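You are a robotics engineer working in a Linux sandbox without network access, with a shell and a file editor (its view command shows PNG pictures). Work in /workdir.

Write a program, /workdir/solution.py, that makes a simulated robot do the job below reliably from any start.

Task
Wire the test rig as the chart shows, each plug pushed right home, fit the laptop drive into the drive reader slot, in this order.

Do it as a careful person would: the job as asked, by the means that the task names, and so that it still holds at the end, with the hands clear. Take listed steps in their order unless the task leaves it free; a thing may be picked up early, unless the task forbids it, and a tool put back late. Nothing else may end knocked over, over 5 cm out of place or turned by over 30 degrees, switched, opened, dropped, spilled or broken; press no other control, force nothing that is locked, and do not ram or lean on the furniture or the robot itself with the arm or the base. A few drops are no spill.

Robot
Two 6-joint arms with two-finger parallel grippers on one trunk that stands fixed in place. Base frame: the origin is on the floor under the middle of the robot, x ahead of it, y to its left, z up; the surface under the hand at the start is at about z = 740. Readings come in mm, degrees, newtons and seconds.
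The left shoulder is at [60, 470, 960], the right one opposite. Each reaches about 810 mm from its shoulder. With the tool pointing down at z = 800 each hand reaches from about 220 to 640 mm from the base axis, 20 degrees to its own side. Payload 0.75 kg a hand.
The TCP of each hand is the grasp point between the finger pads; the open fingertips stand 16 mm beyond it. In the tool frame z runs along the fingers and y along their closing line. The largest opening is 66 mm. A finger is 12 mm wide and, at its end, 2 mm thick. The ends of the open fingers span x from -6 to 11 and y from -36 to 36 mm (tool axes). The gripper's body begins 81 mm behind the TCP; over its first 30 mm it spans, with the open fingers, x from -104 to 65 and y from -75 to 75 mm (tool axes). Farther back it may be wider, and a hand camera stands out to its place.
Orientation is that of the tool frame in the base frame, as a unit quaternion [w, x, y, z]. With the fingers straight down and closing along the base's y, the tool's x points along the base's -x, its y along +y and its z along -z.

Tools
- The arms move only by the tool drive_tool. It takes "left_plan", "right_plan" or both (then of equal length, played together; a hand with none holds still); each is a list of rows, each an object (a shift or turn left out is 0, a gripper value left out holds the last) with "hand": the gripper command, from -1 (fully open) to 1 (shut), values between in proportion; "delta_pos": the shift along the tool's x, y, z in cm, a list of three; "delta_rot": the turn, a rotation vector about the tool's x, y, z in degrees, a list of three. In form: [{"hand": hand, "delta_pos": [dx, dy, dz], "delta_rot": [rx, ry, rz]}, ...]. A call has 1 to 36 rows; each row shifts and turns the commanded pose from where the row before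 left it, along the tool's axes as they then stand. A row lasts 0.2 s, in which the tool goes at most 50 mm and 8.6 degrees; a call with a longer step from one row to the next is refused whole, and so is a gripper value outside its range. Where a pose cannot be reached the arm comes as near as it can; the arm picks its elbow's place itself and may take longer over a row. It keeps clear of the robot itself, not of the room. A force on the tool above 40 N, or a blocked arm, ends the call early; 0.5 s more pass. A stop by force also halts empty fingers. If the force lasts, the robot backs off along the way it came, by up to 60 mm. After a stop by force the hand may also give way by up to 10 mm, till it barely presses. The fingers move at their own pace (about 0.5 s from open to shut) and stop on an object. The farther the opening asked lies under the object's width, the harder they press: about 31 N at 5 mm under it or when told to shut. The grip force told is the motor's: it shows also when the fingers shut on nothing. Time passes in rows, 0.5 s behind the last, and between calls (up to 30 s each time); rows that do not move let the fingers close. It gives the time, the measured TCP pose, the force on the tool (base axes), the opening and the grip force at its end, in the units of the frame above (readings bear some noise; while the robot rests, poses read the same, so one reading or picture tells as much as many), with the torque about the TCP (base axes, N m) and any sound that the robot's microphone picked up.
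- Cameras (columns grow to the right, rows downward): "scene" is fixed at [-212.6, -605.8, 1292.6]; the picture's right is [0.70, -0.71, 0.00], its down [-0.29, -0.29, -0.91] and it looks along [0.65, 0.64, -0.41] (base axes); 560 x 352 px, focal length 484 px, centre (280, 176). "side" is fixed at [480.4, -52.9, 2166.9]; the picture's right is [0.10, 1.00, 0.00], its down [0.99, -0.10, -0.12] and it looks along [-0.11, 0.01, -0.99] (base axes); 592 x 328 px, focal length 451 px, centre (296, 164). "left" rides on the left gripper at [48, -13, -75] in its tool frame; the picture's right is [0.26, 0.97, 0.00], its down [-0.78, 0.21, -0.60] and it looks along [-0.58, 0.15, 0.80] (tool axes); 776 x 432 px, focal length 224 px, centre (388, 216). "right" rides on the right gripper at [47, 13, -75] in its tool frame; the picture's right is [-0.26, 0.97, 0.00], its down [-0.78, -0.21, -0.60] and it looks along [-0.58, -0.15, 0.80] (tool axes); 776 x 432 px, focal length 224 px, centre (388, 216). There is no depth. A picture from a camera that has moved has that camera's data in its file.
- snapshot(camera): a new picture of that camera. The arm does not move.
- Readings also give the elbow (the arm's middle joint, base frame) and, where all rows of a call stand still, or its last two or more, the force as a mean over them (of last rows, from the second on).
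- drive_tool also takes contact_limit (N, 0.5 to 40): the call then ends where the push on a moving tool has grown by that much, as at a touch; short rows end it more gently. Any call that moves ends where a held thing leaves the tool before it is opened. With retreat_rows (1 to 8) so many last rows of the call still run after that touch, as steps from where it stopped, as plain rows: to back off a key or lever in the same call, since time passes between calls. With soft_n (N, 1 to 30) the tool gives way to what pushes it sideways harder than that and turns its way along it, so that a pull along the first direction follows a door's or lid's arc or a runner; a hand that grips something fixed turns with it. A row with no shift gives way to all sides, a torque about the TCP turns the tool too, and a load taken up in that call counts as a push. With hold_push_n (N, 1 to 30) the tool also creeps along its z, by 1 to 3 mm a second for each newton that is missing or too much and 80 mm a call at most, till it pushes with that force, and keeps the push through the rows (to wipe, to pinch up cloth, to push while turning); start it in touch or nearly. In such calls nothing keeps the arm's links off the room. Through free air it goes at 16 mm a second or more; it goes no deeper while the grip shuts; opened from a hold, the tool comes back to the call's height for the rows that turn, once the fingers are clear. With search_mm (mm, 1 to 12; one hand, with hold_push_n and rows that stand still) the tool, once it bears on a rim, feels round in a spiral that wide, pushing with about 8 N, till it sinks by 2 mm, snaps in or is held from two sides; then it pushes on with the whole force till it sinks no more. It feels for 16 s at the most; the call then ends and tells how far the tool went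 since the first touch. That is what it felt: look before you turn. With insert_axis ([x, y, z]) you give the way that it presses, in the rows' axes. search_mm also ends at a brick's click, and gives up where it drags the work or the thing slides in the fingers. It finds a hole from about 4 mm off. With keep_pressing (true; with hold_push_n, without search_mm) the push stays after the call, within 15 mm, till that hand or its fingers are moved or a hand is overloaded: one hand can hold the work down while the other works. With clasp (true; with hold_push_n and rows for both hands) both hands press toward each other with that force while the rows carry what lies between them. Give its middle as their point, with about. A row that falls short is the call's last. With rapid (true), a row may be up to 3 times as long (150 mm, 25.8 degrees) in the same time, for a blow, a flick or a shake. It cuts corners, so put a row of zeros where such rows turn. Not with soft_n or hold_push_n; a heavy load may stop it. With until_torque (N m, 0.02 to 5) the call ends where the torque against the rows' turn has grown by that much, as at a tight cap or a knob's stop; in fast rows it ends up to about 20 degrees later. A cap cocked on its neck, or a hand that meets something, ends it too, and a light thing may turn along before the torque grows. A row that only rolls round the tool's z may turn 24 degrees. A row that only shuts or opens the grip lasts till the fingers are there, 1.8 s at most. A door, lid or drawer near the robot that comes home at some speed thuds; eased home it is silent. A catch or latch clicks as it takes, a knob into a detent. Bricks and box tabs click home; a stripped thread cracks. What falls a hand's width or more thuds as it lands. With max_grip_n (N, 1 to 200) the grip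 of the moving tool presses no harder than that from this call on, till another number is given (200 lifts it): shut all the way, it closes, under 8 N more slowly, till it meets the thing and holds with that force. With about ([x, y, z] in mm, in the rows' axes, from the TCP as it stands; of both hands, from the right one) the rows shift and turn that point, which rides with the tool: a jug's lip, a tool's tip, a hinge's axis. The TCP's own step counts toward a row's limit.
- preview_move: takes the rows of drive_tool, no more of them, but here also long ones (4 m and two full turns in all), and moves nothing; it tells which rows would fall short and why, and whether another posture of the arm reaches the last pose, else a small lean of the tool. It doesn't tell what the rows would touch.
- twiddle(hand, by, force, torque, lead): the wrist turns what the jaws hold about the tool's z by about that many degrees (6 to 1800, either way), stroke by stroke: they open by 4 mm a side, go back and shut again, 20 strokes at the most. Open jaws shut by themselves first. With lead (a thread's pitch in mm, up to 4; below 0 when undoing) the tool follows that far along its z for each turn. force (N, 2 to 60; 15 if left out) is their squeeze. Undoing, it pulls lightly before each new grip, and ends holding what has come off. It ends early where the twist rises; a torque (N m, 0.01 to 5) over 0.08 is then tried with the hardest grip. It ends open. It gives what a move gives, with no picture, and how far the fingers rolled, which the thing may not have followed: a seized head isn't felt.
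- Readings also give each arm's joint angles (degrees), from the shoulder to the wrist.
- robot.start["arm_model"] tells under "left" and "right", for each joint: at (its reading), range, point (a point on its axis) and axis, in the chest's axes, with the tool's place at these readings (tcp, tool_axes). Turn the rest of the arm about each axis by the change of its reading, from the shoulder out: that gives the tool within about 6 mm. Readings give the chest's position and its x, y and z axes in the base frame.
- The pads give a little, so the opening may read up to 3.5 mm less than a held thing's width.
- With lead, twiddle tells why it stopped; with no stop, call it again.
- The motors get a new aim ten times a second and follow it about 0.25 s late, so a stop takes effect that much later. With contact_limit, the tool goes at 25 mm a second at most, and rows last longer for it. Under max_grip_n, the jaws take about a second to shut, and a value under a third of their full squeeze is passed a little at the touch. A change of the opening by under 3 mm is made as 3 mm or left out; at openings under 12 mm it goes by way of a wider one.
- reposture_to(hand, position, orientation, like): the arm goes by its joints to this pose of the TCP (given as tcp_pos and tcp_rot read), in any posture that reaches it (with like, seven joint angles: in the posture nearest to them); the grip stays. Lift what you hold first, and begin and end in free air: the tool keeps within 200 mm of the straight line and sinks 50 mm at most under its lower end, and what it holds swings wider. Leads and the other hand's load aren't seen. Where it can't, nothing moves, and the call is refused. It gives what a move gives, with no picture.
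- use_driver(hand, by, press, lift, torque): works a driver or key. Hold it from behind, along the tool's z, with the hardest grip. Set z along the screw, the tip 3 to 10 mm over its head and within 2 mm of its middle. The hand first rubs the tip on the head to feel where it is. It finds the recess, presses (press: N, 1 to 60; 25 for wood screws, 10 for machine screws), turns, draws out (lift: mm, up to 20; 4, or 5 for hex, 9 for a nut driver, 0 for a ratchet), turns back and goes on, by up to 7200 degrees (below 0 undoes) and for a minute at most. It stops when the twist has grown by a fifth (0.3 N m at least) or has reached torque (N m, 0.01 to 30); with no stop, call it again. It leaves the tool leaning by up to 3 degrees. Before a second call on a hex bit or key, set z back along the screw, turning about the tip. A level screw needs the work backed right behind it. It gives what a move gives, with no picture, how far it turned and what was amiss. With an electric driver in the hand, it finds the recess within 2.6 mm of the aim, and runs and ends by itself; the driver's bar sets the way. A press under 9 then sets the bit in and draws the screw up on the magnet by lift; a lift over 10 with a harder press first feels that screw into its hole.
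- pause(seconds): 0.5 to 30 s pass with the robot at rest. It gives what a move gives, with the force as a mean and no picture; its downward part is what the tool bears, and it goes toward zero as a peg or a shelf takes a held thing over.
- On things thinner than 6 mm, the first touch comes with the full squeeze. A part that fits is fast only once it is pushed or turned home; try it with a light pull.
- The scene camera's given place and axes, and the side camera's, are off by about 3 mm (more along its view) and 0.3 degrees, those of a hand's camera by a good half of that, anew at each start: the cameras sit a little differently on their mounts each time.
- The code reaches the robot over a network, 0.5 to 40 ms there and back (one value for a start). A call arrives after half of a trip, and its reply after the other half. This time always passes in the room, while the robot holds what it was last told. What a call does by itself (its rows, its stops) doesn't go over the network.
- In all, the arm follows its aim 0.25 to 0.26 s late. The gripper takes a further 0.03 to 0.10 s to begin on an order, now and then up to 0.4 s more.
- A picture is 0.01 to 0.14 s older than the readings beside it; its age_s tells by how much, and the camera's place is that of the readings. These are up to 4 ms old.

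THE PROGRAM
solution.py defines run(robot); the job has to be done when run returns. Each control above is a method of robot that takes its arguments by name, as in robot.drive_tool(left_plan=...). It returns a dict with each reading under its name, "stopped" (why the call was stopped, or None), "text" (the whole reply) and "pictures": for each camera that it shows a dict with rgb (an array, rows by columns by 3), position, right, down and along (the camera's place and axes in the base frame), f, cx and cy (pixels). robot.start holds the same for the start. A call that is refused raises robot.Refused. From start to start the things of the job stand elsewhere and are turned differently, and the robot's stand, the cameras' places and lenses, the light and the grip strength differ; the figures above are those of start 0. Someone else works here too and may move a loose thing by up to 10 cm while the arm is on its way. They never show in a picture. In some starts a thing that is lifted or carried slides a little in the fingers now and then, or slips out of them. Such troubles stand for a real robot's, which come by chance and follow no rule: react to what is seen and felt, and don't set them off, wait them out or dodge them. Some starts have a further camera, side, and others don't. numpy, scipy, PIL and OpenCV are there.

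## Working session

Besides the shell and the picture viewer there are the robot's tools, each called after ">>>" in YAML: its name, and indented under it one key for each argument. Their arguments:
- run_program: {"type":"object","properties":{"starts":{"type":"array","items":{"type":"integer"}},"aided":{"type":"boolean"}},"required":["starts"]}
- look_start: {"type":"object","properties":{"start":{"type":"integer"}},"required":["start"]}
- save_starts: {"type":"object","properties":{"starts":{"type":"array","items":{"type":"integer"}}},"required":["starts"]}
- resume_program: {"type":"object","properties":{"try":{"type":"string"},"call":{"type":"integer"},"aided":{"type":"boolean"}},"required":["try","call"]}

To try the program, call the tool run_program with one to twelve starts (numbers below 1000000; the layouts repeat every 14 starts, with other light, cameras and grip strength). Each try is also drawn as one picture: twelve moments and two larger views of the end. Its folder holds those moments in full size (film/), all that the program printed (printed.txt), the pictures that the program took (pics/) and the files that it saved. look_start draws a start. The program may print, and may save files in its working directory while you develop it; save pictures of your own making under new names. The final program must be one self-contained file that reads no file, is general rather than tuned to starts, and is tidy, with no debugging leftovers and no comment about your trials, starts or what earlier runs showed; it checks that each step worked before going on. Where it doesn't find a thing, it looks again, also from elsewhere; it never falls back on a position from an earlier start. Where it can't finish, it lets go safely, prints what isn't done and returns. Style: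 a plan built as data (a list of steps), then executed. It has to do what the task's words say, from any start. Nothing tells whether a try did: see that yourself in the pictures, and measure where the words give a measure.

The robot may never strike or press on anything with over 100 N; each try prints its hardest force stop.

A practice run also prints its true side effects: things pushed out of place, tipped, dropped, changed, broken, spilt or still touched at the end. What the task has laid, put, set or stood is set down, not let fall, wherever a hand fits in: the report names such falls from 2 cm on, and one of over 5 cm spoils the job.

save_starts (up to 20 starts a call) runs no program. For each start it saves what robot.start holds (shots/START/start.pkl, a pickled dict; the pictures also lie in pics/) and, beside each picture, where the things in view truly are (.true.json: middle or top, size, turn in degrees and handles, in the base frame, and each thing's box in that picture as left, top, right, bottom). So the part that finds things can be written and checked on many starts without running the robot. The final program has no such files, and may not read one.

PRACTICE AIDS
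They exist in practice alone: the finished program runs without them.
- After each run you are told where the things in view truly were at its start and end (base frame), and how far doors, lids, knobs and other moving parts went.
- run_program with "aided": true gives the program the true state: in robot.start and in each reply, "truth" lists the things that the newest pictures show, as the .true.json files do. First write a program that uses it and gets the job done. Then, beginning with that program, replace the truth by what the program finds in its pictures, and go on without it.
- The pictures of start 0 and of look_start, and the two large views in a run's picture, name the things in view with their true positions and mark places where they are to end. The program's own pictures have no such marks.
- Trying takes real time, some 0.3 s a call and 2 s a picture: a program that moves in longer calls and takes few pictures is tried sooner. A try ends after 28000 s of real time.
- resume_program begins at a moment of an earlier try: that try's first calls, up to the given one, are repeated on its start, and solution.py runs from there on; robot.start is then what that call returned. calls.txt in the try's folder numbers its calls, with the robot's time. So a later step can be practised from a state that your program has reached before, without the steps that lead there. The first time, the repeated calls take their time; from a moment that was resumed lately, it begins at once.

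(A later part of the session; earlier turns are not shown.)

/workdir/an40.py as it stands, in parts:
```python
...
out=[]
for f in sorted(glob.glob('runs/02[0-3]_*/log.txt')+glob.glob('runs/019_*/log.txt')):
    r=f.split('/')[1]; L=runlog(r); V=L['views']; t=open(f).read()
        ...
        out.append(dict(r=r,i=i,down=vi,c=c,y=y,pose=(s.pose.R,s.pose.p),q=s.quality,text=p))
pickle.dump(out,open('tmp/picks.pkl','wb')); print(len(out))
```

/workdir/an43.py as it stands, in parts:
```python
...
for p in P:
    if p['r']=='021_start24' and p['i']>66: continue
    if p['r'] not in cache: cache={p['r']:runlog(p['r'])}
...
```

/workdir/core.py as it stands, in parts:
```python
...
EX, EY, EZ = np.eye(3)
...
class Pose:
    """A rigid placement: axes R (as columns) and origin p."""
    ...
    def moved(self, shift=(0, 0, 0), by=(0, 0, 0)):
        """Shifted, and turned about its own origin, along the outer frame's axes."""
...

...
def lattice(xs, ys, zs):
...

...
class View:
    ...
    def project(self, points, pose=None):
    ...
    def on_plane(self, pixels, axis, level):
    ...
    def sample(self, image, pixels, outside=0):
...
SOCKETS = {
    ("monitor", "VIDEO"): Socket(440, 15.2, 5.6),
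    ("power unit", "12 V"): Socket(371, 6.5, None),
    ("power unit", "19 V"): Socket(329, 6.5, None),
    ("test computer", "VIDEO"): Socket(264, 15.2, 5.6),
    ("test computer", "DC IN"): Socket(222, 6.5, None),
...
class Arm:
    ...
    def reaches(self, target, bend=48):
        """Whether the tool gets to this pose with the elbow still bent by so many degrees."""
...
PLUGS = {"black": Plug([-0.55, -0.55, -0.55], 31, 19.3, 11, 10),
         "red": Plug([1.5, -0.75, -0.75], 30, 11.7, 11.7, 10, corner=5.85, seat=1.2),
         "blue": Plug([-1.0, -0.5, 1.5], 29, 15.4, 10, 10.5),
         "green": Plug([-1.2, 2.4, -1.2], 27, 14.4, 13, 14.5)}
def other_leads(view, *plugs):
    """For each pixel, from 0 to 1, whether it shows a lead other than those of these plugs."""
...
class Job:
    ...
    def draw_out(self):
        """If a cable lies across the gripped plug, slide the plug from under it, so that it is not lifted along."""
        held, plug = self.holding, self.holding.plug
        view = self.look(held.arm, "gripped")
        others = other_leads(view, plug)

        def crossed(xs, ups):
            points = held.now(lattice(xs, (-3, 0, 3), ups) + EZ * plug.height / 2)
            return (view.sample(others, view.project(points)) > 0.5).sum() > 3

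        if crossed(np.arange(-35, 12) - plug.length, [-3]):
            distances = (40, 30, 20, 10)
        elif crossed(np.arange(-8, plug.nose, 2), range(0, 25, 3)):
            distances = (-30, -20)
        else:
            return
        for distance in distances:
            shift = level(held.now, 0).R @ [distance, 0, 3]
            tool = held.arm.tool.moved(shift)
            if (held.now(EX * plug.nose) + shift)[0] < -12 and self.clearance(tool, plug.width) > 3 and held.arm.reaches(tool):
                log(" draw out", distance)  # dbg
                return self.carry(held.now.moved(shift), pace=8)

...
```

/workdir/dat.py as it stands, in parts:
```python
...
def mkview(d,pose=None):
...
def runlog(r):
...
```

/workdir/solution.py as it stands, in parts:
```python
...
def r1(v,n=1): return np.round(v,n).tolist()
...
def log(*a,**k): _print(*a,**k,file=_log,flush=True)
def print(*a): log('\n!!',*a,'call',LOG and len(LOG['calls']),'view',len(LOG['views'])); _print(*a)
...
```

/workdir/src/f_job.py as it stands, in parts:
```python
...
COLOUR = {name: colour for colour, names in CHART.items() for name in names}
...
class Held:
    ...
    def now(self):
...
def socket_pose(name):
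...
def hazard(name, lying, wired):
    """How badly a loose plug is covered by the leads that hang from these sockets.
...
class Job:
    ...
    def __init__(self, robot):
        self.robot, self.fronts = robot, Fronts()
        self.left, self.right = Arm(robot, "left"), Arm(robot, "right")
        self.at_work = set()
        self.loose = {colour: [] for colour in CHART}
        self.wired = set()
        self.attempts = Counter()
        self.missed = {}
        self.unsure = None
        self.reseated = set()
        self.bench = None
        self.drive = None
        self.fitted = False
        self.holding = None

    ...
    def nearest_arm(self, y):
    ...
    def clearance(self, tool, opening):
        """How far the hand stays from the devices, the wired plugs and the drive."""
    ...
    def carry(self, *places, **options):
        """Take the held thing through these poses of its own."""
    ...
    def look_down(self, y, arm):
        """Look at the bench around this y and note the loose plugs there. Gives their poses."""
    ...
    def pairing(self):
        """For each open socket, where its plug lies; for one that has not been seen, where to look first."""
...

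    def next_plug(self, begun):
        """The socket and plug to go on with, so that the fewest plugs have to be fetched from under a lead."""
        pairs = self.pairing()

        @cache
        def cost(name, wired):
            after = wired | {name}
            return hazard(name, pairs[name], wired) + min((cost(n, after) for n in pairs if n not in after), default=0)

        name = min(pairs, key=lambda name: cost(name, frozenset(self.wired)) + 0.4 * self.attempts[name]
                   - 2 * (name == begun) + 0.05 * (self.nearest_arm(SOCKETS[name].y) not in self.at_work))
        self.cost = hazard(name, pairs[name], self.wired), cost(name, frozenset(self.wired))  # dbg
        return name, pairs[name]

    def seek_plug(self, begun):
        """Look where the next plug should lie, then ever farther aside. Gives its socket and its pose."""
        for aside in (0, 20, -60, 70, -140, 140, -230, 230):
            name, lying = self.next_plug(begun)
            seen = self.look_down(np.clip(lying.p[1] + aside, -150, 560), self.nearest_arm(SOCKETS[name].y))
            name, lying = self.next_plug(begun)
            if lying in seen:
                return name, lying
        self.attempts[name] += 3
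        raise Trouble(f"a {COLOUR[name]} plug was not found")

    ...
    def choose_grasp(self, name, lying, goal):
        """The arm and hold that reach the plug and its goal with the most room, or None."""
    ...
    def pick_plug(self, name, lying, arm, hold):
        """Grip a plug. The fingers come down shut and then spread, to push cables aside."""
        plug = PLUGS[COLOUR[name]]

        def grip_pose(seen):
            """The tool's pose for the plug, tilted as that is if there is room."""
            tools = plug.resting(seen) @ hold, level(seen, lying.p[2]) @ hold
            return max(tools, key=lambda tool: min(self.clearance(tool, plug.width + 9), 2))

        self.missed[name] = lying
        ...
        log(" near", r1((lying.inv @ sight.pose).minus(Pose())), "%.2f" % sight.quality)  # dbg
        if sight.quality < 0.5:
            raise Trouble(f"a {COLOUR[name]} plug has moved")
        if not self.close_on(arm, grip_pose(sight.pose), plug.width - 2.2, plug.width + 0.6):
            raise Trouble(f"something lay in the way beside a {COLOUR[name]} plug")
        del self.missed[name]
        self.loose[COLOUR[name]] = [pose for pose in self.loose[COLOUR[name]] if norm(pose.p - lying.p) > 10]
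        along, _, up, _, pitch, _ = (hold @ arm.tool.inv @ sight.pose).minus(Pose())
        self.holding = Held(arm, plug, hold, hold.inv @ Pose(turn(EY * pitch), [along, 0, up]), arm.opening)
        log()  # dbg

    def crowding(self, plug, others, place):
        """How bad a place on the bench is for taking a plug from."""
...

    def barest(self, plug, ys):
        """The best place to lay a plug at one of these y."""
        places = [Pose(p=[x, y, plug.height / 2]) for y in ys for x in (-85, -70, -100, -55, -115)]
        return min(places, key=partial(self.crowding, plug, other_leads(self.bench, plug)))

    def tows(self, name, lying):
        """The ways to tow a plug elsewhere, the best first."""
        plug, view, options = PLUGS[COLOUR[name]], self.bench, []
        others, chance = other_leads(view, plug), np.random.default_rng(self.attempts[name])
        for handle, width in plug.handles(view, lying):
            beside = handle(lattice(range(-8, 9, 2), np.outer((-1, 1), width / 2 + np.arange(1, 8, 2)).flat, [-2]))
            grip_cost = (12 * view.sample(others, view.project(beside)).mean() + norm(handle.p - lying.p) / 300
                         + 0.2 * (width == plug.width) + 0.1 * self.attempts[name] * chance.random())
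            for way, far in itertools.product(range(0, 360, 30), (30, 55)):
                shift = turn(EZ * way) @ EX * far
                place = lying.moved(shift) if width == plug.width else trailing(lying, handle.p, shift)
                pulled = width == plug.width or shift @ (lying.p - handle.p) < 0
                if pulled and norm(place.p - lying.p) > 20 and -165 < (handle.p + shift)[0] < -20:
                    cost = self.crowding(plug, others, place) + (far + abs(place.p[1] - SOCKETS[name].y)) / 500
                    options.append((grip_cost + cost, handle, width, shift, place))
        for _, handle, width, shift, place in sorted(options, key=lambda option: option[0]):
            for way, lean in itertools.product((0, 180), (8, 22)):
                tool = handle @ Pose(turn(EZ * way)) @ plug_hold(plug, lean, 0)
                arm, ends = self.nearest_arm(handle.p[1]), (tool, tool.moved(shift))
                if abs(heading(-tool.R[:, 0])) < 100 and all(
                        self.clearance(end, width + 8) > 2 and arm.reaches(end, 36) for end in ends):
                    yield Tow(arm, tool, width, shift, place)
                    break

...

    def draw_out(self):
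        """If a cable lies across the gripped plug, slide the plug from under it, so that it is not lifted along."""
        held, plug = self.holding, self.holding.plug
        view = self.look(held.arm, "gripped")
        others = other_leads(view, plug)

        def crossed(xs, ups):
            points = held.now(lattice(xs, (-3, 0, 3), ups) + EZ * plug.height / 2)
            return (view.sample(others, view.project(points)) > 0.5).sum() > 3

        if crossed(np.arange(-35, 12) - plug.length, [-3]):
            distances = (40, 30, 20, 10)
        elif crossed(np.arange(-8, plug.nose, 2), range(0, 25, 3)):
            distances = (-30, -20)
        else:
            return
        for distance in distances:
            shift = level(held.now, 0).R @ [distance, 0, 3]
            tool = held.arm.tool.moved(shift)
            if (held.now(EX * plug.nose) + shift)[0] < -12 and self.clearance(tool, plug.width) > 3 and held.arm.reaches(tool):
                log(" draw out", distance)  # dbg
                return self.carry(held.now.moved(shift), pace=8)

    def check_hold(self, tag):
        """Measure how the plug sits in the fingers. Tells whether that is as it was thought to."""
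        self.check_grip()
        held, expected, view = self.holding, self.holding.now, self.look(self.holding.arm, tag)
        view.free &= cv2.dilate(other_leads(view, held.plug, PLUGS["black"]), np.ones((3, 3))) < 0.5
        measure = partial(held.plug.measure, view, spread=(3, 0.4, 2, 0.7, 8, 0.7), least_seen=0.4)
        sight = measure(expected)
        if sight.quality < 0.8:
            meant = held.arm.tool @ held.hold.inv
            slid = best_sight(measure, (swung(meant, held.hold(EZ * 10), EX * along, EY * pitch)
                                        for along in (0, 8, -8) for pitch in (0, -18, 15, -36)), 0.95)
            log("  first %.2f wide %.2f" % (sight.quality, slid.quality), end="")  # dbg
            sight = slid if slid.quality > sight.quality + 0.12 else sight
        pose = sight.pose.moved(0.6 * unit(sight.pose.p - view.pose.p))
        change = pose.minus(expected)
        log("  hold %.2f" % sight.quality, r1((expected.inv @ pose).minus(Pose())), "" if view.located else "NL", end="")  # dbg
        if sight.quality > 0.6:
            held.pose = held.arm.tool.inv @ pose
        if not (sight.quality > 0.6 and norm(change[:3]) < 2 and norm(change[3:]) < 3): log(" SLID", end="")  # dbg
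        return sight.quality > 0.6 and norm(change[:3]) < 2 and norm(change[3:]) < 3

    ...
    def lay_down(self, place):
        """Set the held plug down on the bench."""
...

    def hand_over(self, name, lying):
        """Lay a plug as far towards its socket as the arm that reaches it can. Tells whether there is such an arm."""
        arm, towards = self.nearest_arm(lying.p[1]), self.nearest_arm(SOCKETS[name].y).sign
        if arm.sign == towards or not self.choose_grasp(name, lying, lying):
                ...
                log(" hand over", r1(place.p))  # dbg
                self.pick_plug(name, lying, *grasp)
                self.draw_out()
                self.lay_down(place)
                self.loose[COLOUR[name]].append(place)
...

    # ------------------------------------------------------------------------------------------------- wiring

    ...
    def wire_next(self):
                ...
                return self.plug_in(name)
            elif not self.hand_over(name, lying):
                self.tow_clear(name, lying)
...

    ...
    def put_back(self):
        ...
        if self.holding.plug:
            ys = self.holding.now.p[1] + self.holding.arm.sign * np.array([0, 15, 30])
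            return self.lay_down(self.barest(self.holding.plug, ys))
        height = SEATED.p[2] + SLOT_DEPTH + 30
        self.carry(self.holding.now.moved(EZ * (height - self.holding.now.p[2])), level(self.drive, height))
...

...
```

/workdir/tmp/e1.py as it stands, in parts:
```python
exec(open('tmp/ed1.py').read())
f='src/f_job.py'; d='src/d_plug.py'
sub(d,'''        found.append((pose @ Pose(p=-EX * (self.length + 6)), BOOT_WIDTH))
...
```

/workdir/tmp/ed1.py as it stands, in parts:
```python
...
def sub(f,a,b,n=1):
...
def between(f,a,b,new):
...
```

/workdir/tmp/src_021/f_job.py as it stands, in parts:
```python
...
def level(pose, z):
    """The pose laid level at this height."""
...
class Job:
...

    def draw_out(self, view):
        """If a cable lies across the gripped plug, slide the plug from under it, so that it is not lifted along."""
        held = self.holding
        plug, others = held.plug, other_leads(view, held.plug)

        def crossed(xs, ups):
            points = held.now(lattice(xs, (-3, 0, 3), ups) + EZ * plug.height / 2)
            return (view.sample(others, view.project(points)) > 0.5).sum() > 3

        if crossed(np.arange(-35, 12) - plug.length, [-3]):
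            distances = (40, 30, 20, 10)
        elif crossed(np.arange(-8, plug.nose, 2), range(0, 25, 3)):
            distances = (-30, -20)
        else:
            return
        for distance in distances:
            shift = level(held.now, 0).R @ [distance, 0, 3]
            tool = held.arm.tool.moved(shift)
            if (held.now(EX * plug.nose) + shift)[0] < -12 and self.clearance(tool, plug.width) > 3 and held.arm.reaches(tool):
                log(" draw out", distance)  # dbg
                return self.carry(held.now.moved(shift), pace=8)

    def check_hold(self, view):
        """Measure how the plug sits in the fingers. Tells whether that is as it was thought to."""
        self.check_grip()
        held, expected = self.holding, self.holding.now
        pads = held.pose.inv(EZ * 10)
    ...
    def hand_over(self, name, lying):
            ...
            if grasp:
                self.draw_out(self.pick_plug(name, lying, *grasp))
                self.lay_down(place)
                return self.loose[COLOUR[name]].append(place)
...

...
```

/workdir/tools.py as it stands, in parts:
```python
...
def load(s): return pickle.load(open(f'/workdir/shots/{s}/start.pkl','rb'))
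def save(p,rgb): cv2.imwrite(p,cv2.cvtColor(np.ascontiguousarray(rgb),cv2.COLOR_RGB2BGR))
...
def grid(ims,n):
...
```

View /workdir/tmp/f.png

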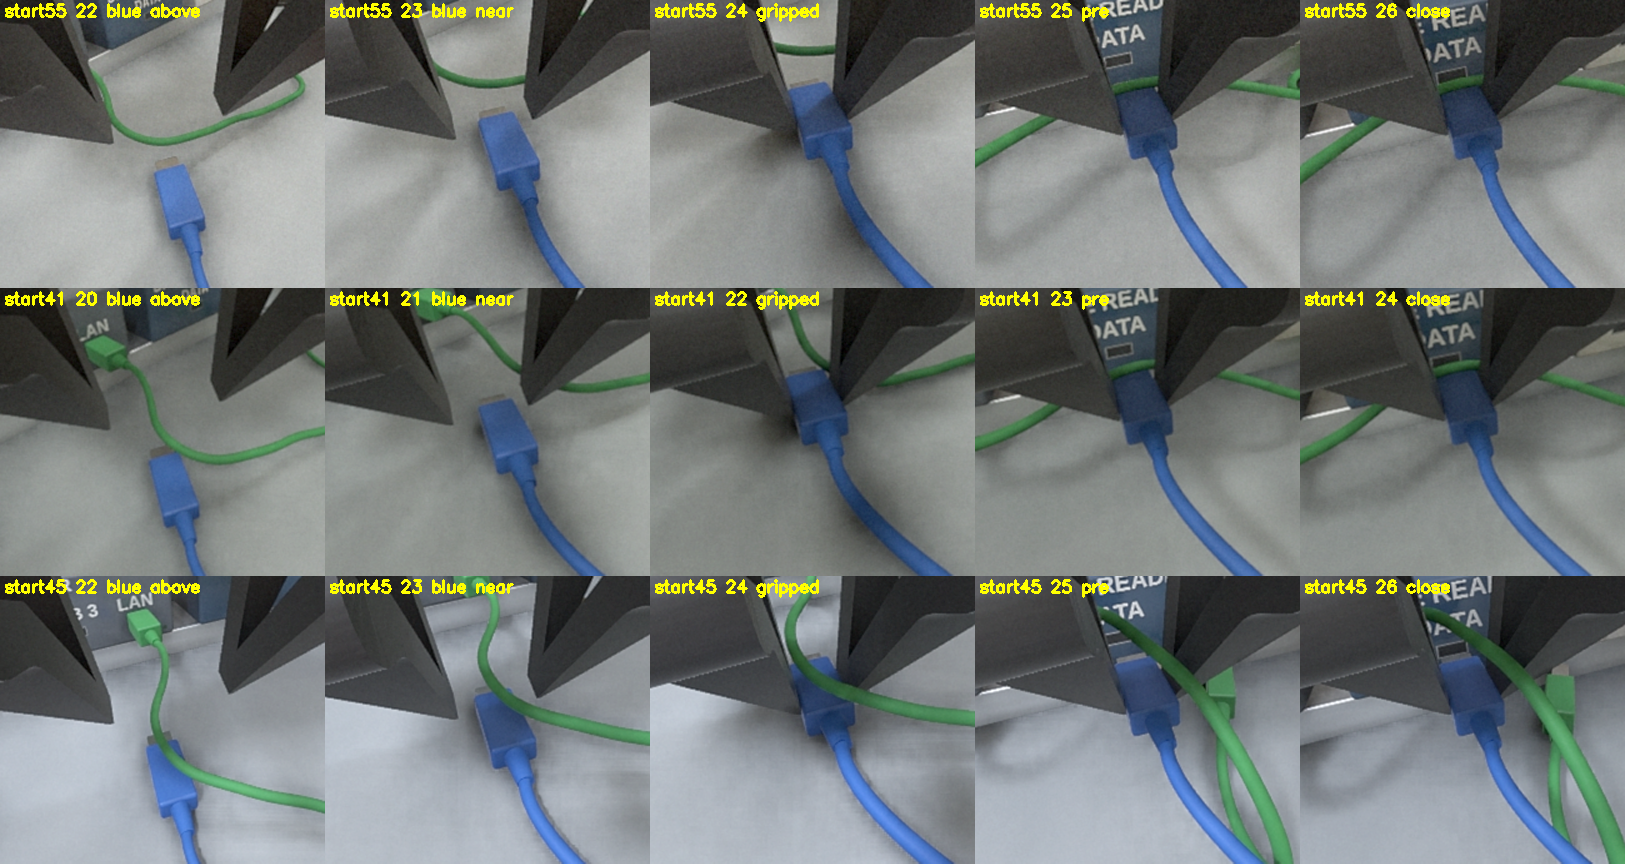

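```bash
cd /workdir && sed -i "s#runs/02\[0-3\]_\*/log.txt')+glob.glob('runs/019_\*/log.txt')#runs/02[1235]_*/log.txt')#" an40.py && python an40.py && cat > an44.py <<'EOF'
from dat import *
import pickle,re
P=pickle.load(open('tmp/picks.pkl','rb')); cache={}
def crop(v,plug,pose,k,t):
    c=v.project(pose([-plug.length*.6,0,0])).astype(int); h=80/k
    im=cv2.warpAffine(v.rgb,np.float32([[k,0,-k*(c[0]-h)],[0,k,-k*(c[1]-h*1.2)]]),(160,200),flags=cv2.INTER_AREA)[::-1,::-1]
    im=np.ascontiguousarray((255*(im.clip(0,255)/255)**.75).astype('u1'))
    for j,s in enumerate(t): cv2.putText(im,s,(2,12+14*j),0,.45,(255,255,0),1)
    return im
A=[];B=[];n=0
for p in P:
    if p['r']=='021_start24' and p['i']>64 or p['q']<.6 or 'reseat' in p['text'][:12]: continue
    if p['r'] not in cache: cache={p['r']:runlog(p['r'])}
    V=cache[p['r']]['views']; plug=PLUGS[p['c']]; v=mkview(V[p['i']]); pose=Pose(*p['pose']); n+=1
    o=other_leads(v,plug)
    def cnt(xs,ys,zs):
        pts=pose(lattice(xs,ys,zs)); px=v.project(pts)
        ok=v.on_plane(px,2,0.)[:,0]<0
        return int(((v.sample(o,px)>.5)&ok).sum())
    behind=cnt(np.arange(-35,0,1.5)-plug.length,(-3,0,3),[0])
    side=plug.width/2+2
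    ahead=cnt(np.arange(-4,plug.nose+6,2),(-side,side),range(0,25,3))+cnt(np.arange(plug.nose,plug.nose+6,2),(-3,3),range(6,25,3))
    t=[f"{p['r'][1:3]}_{p['r'][9:]} {p['i']}",f'b{behind} a{ahead}']
    if behind>1: A.append((behind,crop(v,plug,pose,.9,t)))
    if ahead>1: B.append((ahead,crop(v,plug,pose,.9,t)))
print(n,len(A),len(B),sum('draw out' in p['text'] for p in P))
k=lambda L:[x[1] for x in sorted(L,key=lambda x:x[0])]
a,b=k(A)[:30],k(B)[:30]
save('tmp/f.png',grid(a+[a[0]*0]*(-len(a)%10)+b,10))
EOF
python an44.py
```

```text
301
289 43 43 162
```

View /workdir/tmp/f.png

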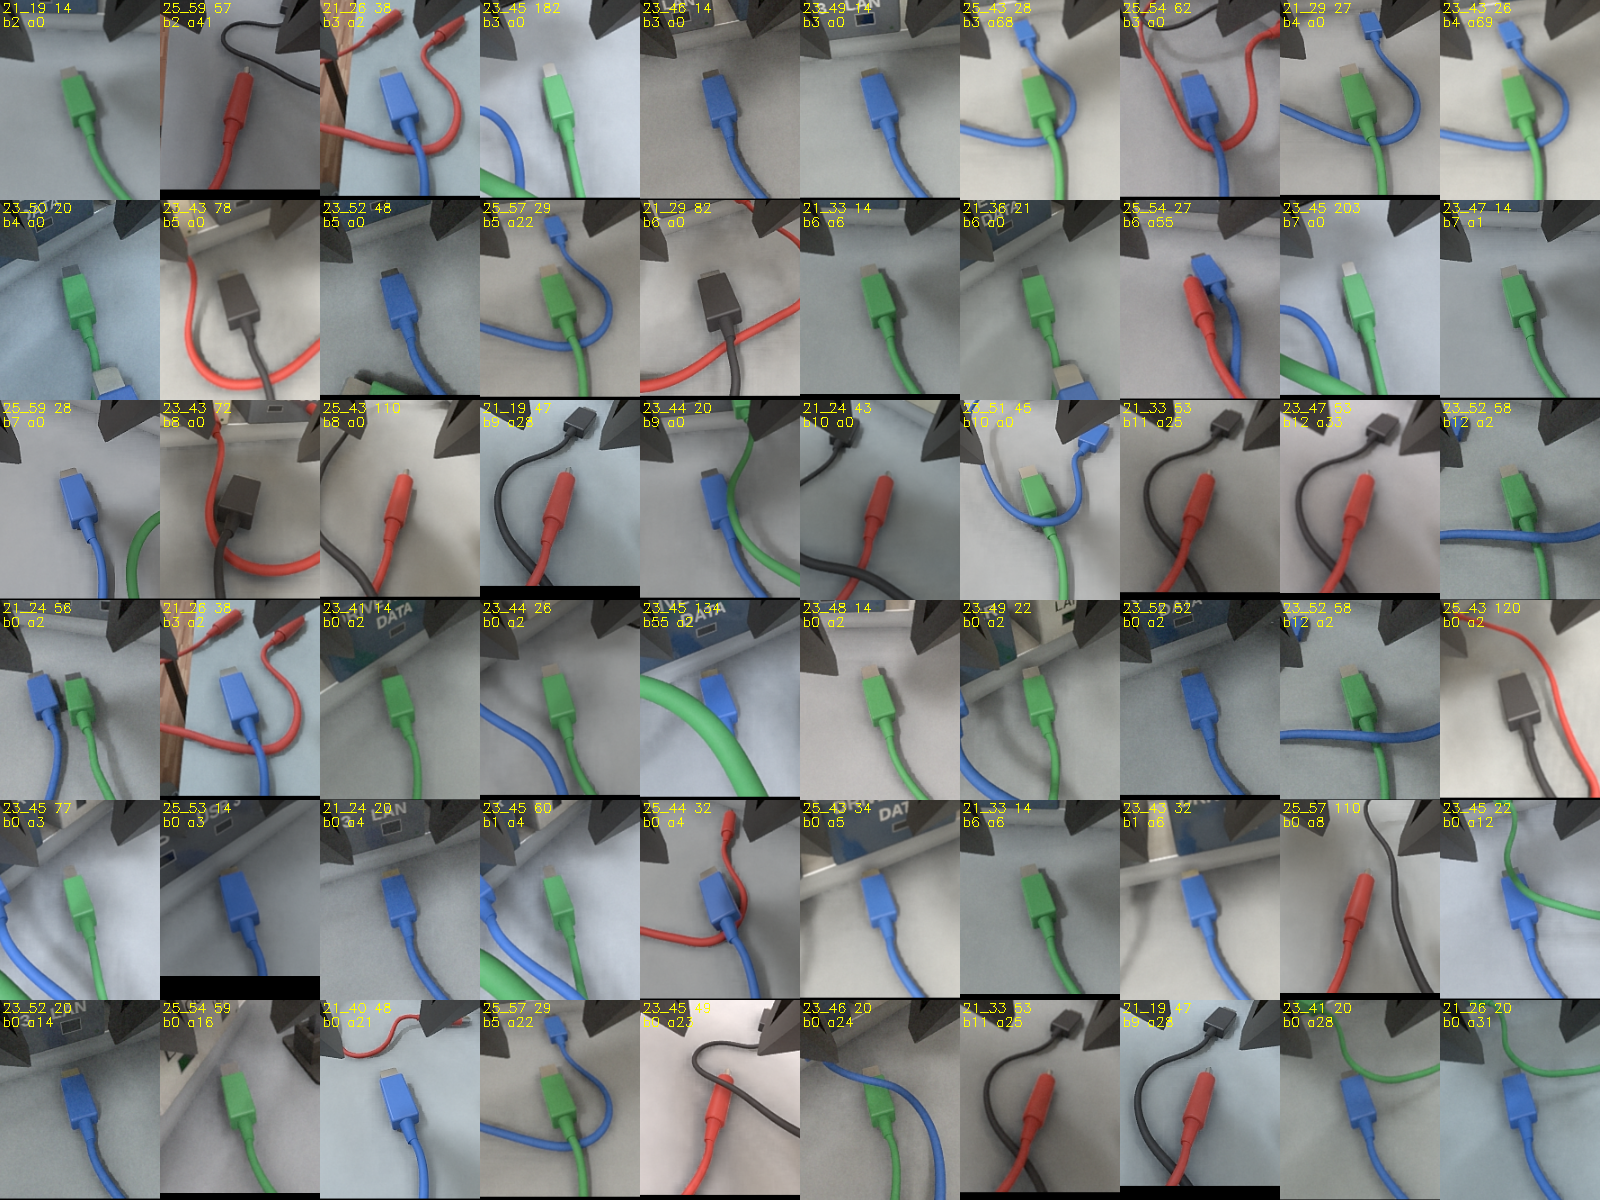

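```bash
cd /workdir && cat > tmp/e2.py <<'EOF'
exec(open('tmp/ed1.py').read())
f='src/f_job.py'; d='src/d_plug.py'
between(f,'    def draw_out(','    def check_hold(','''    def draw_out(self, view):
        """If this view shows a cable across the gripped plug's nose or boot, slide the plug from under it."""
        held, plug = self.holding, self.holding.plug
        others, side = other_leads(view, plug), plug.width / 2 + 2

        def crossed(xs, ys, zs):
            pixels = view.project(held.now(lattice(xs, ys, zs)))
            return ((view.sample(others, pixels) > 0.5) & (view.on_plane(pixels, 2, 0.0)[:, 0] < 0)).sum() > 7

        def barred(distance):
            return crossed(np.arange(-4, plug.nose + distance + 6, 2), (-side, side), range(0, 25, 3))

        if barred(0):
            distances = (-30, -20)
        elif crossed(np.arange(-35, 0, 1.5) - plug.length, (-3, 0, 3), [0]):
            distances = [distance for distance in (40, 30, 20, 10) if not barred(distance)]
        else:
            return
        for distance in distances:
            shift = level(held.now, 0).R @ [distance, 0, 3]
            tool, nose = held.arm.tool.moved(shift), held.now(EX * plug.nose) + shift
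            if nose[0] < -12 and self.clearance(tool, plug.width) > 3 and held.arm.reaches(tool):
                log(" draw out", distance)  # dbg
                return self.carry(held.now.moved(shift), pace=8)

''')
between(f,'    def hand_over(','    # ------------------------------------------------------------------------------------------------- wiring','''    def relay(self, name, lying):
        """Lay a plug where an arm can take it on to its socket. Tells whether any arm could do so."""
        plug, y = PLUGS[COLOUR[name]], self.relay_y(name, lying)
        if not self.choose_grasp(name, lying, lying):
            return False
        self.look_down(y, self.nearest_arm(lying.p[1]))
        for place in self.bare_places(plug, y, -self.nearest_arm(y).sign * np.arange(0, 73, 12)):
            grasp = self.choose_grasp(name, lying, place)
            if grasp and self.choose_grasp(name, place, socket_pose(name)):
                log(" hand over", r1(place.p))  # dbg
                self.draw_out(self.pick_plug(name, lying, *grasp))
                self.lay_down(place)
                self.loose[COLOUR[name]].append(place)
                return True
        return False

''')
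between(f,'    def barest(','    def tows(','''    def bare_places(self, plug, y, asides):
        """Places to lay a plug at this y or so far aside, the best first."""
        others = other_leads(self.bench, plug)
        places = [Pose(p=[x, y + aside, plug.height / 2]) for aside in asides for x in (-85, -70, -100, -55, -115)]
        return sorted(places, key=lambda place: self.crowding(plug, others, place) + abs(place.p[1] - y) / 80)

''')
sub(f,'''            ys = self.holding.now.p[1] + self.holding.arm.sign * np.array([0, 15, 30])
            return self.lay_down(self.barest(self.holding.plug, ys))
''','''            asides = self.holding.arm.sign * np.array([0, 15, 30])
            return self.lay_down(self.bare_places(self.holding.plug, self.holding.now.p[1], asides)[0])
''')
sub(f,'''                self.pick_plug(name, lying, *grasp)
                self.draw_out()
                self.bring_over''','''                self.draw_out(self.pick_plug(name, lying, *grasp))
                self.bring_over''')
sub(f,'elif not self.hand_over(name, lying):','elif not self.relay(name, lying):')
sub(f,'''        """Grip a plug. The fingers come down shut and then spread, to push cables aside."""''','''        """Grip a plug; the fingers come down shut and then spread, to push cables aside. Gives a view from above."""''')
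sub(f,'''[along, 0, up]), arm.opening)
        log()  # dbg
''','''[along, 0, up]), arm.opening)
        log()  # dbg
        return above
''')
between(f,'    def next_plug(','    def seek_plug(','''    def relay_y(self, name, lying):
        """The y nearest to a plug from which the arm that serves its socket takes it with ease."""
        arm = self.nearest_arm(SOCKETS[name].y)
        past = min(60, abs(SOCKETS[name].y - arm.middle) + 20)
        return arm.middle + arm.sign * max(arm.sign * (lying.p[1] - arm.middle), past)

    def next_plug(self, begun):
        """The socket and plug to go on with: the one begun, or else so that few have to be fetched from under a lead."""
        pairs = self.pairing()
        if begun in pairs:
            return begun, pairs[begun]
        relays = {name: Pose(p=[-70, self.relay_y(name, lying), 0]) for name, lying in pairs.items()}

        @cache
        def cost(name, wired):
            after, far = wired | {name}, abs(relays[name].p[1] - pairs[name].p[1]) > 100
            return (hazard(name, pairs[name], wired) + far * hazard(name, relays[name], wired)
                    + min((cost(other, after) for other in pairs if other not in after), default=0))

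        name = min(pairs, key=lambda name: cost(name, frozenset(self.wired)) + 0.4 * self.attempts[name]
                   + 0.05 * (self.nearest_arm(SOCKETS[name].y) not in self.at_work))
        self.cost = hazard(name, pairs[name], self.wired), cost(name, frozenset(self.wired))  # dbg
        return name, pairs[name]

''')
sub(f,'''        self.unsure = None
        self.reseated''','''        self.cost = 0  # dbg
        self.unsure = None
        self.reseated''')
EOF
python tmp/e2.py && python build.py src/y_dbg.txt && python -c "import solution" && cat an38.py | head -30
```

```text
from dat import *
import core,time
core.log=print; core.r1=lambda v,n=1:np.round(v,n).tolist()
class R: pass
ims=[]
for r,i,name,wired in (('021_start24',64,('test computer','LAN'),[0,-96,222,264,329,440]),('021_start29',64,('test computer','VIDEO'),[0,-96,96,138,222,329,440]),('021_start24',25,('test computer','LAN'),[0,-96]),('021_start26',53,('test computer','DC IN'),[0,-96,96,138,329])):
    L=runlog(r); rb=R(); rb.start=L['start']; job=Job(rb); V=L['views']
    for d in V[:i+1]:
        if 'state' in d: getattr(job,d['side']).state=d['state']
    job.wired={n for n in COLOUR if SOCKETS[n].y in wired}; job.bench=v=mkview(V[i]); p=PLUGS[COLOUR[name]]
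    lying=[level(x,p.height/2) for x in p.find(v) if all(norm(v.project(p.middle(x))-v.project(p.middle(socket_pose(n))))>14 for n in job.wired)][0]
    t=time.time(); T=job.tows(name,lying); print(r,i,lying.p,heading(lying.R[:,0]),len(T),time.time()-t,job.choose_grasp(name,lying,socket_pose(name)) is not None)
    def stop(arm,target,**k): raise KeyError(target)
    job.travel=stop
    try: job.tow_clear(name,lying)
    except KeyError as e: tool=e.args[0]
    print(time.time()-t)
    c=v.project(lying([-30,0,0])).astype(int); k=4; x0,y0=c-[70,70]
    im=cv2.warpAffine(v.rgb,np.float32([[k,0,-k*x0],[0,k,-k*y0]]),(k*140,k*140),flags=cv2.INTER_CUBIC).clip(0,255).astype('u1')
    P=lambda q:tuple(np.round((v.project(q)-[x0,y0])*k).astype(int).tolist())
    for h,w in p.handles(v,lying): cv2.line(im,P(h([0,w/2+3,-2])),P(h([0,-w/2-3,-2])),(255,255,0),1)
    tip=tool([3.8,0,15.6]); h,w,sh=min(T,key=lambda o:norm((o[0].p-tip)[:2]).__round__(1))
    cv2.arrowedLine(im,P(h.p),P(h.p+sh),(255,0,255),2)
    ims.append(im[::-1,::-1])
save('tmp/f.png',grid(ims,4))
```

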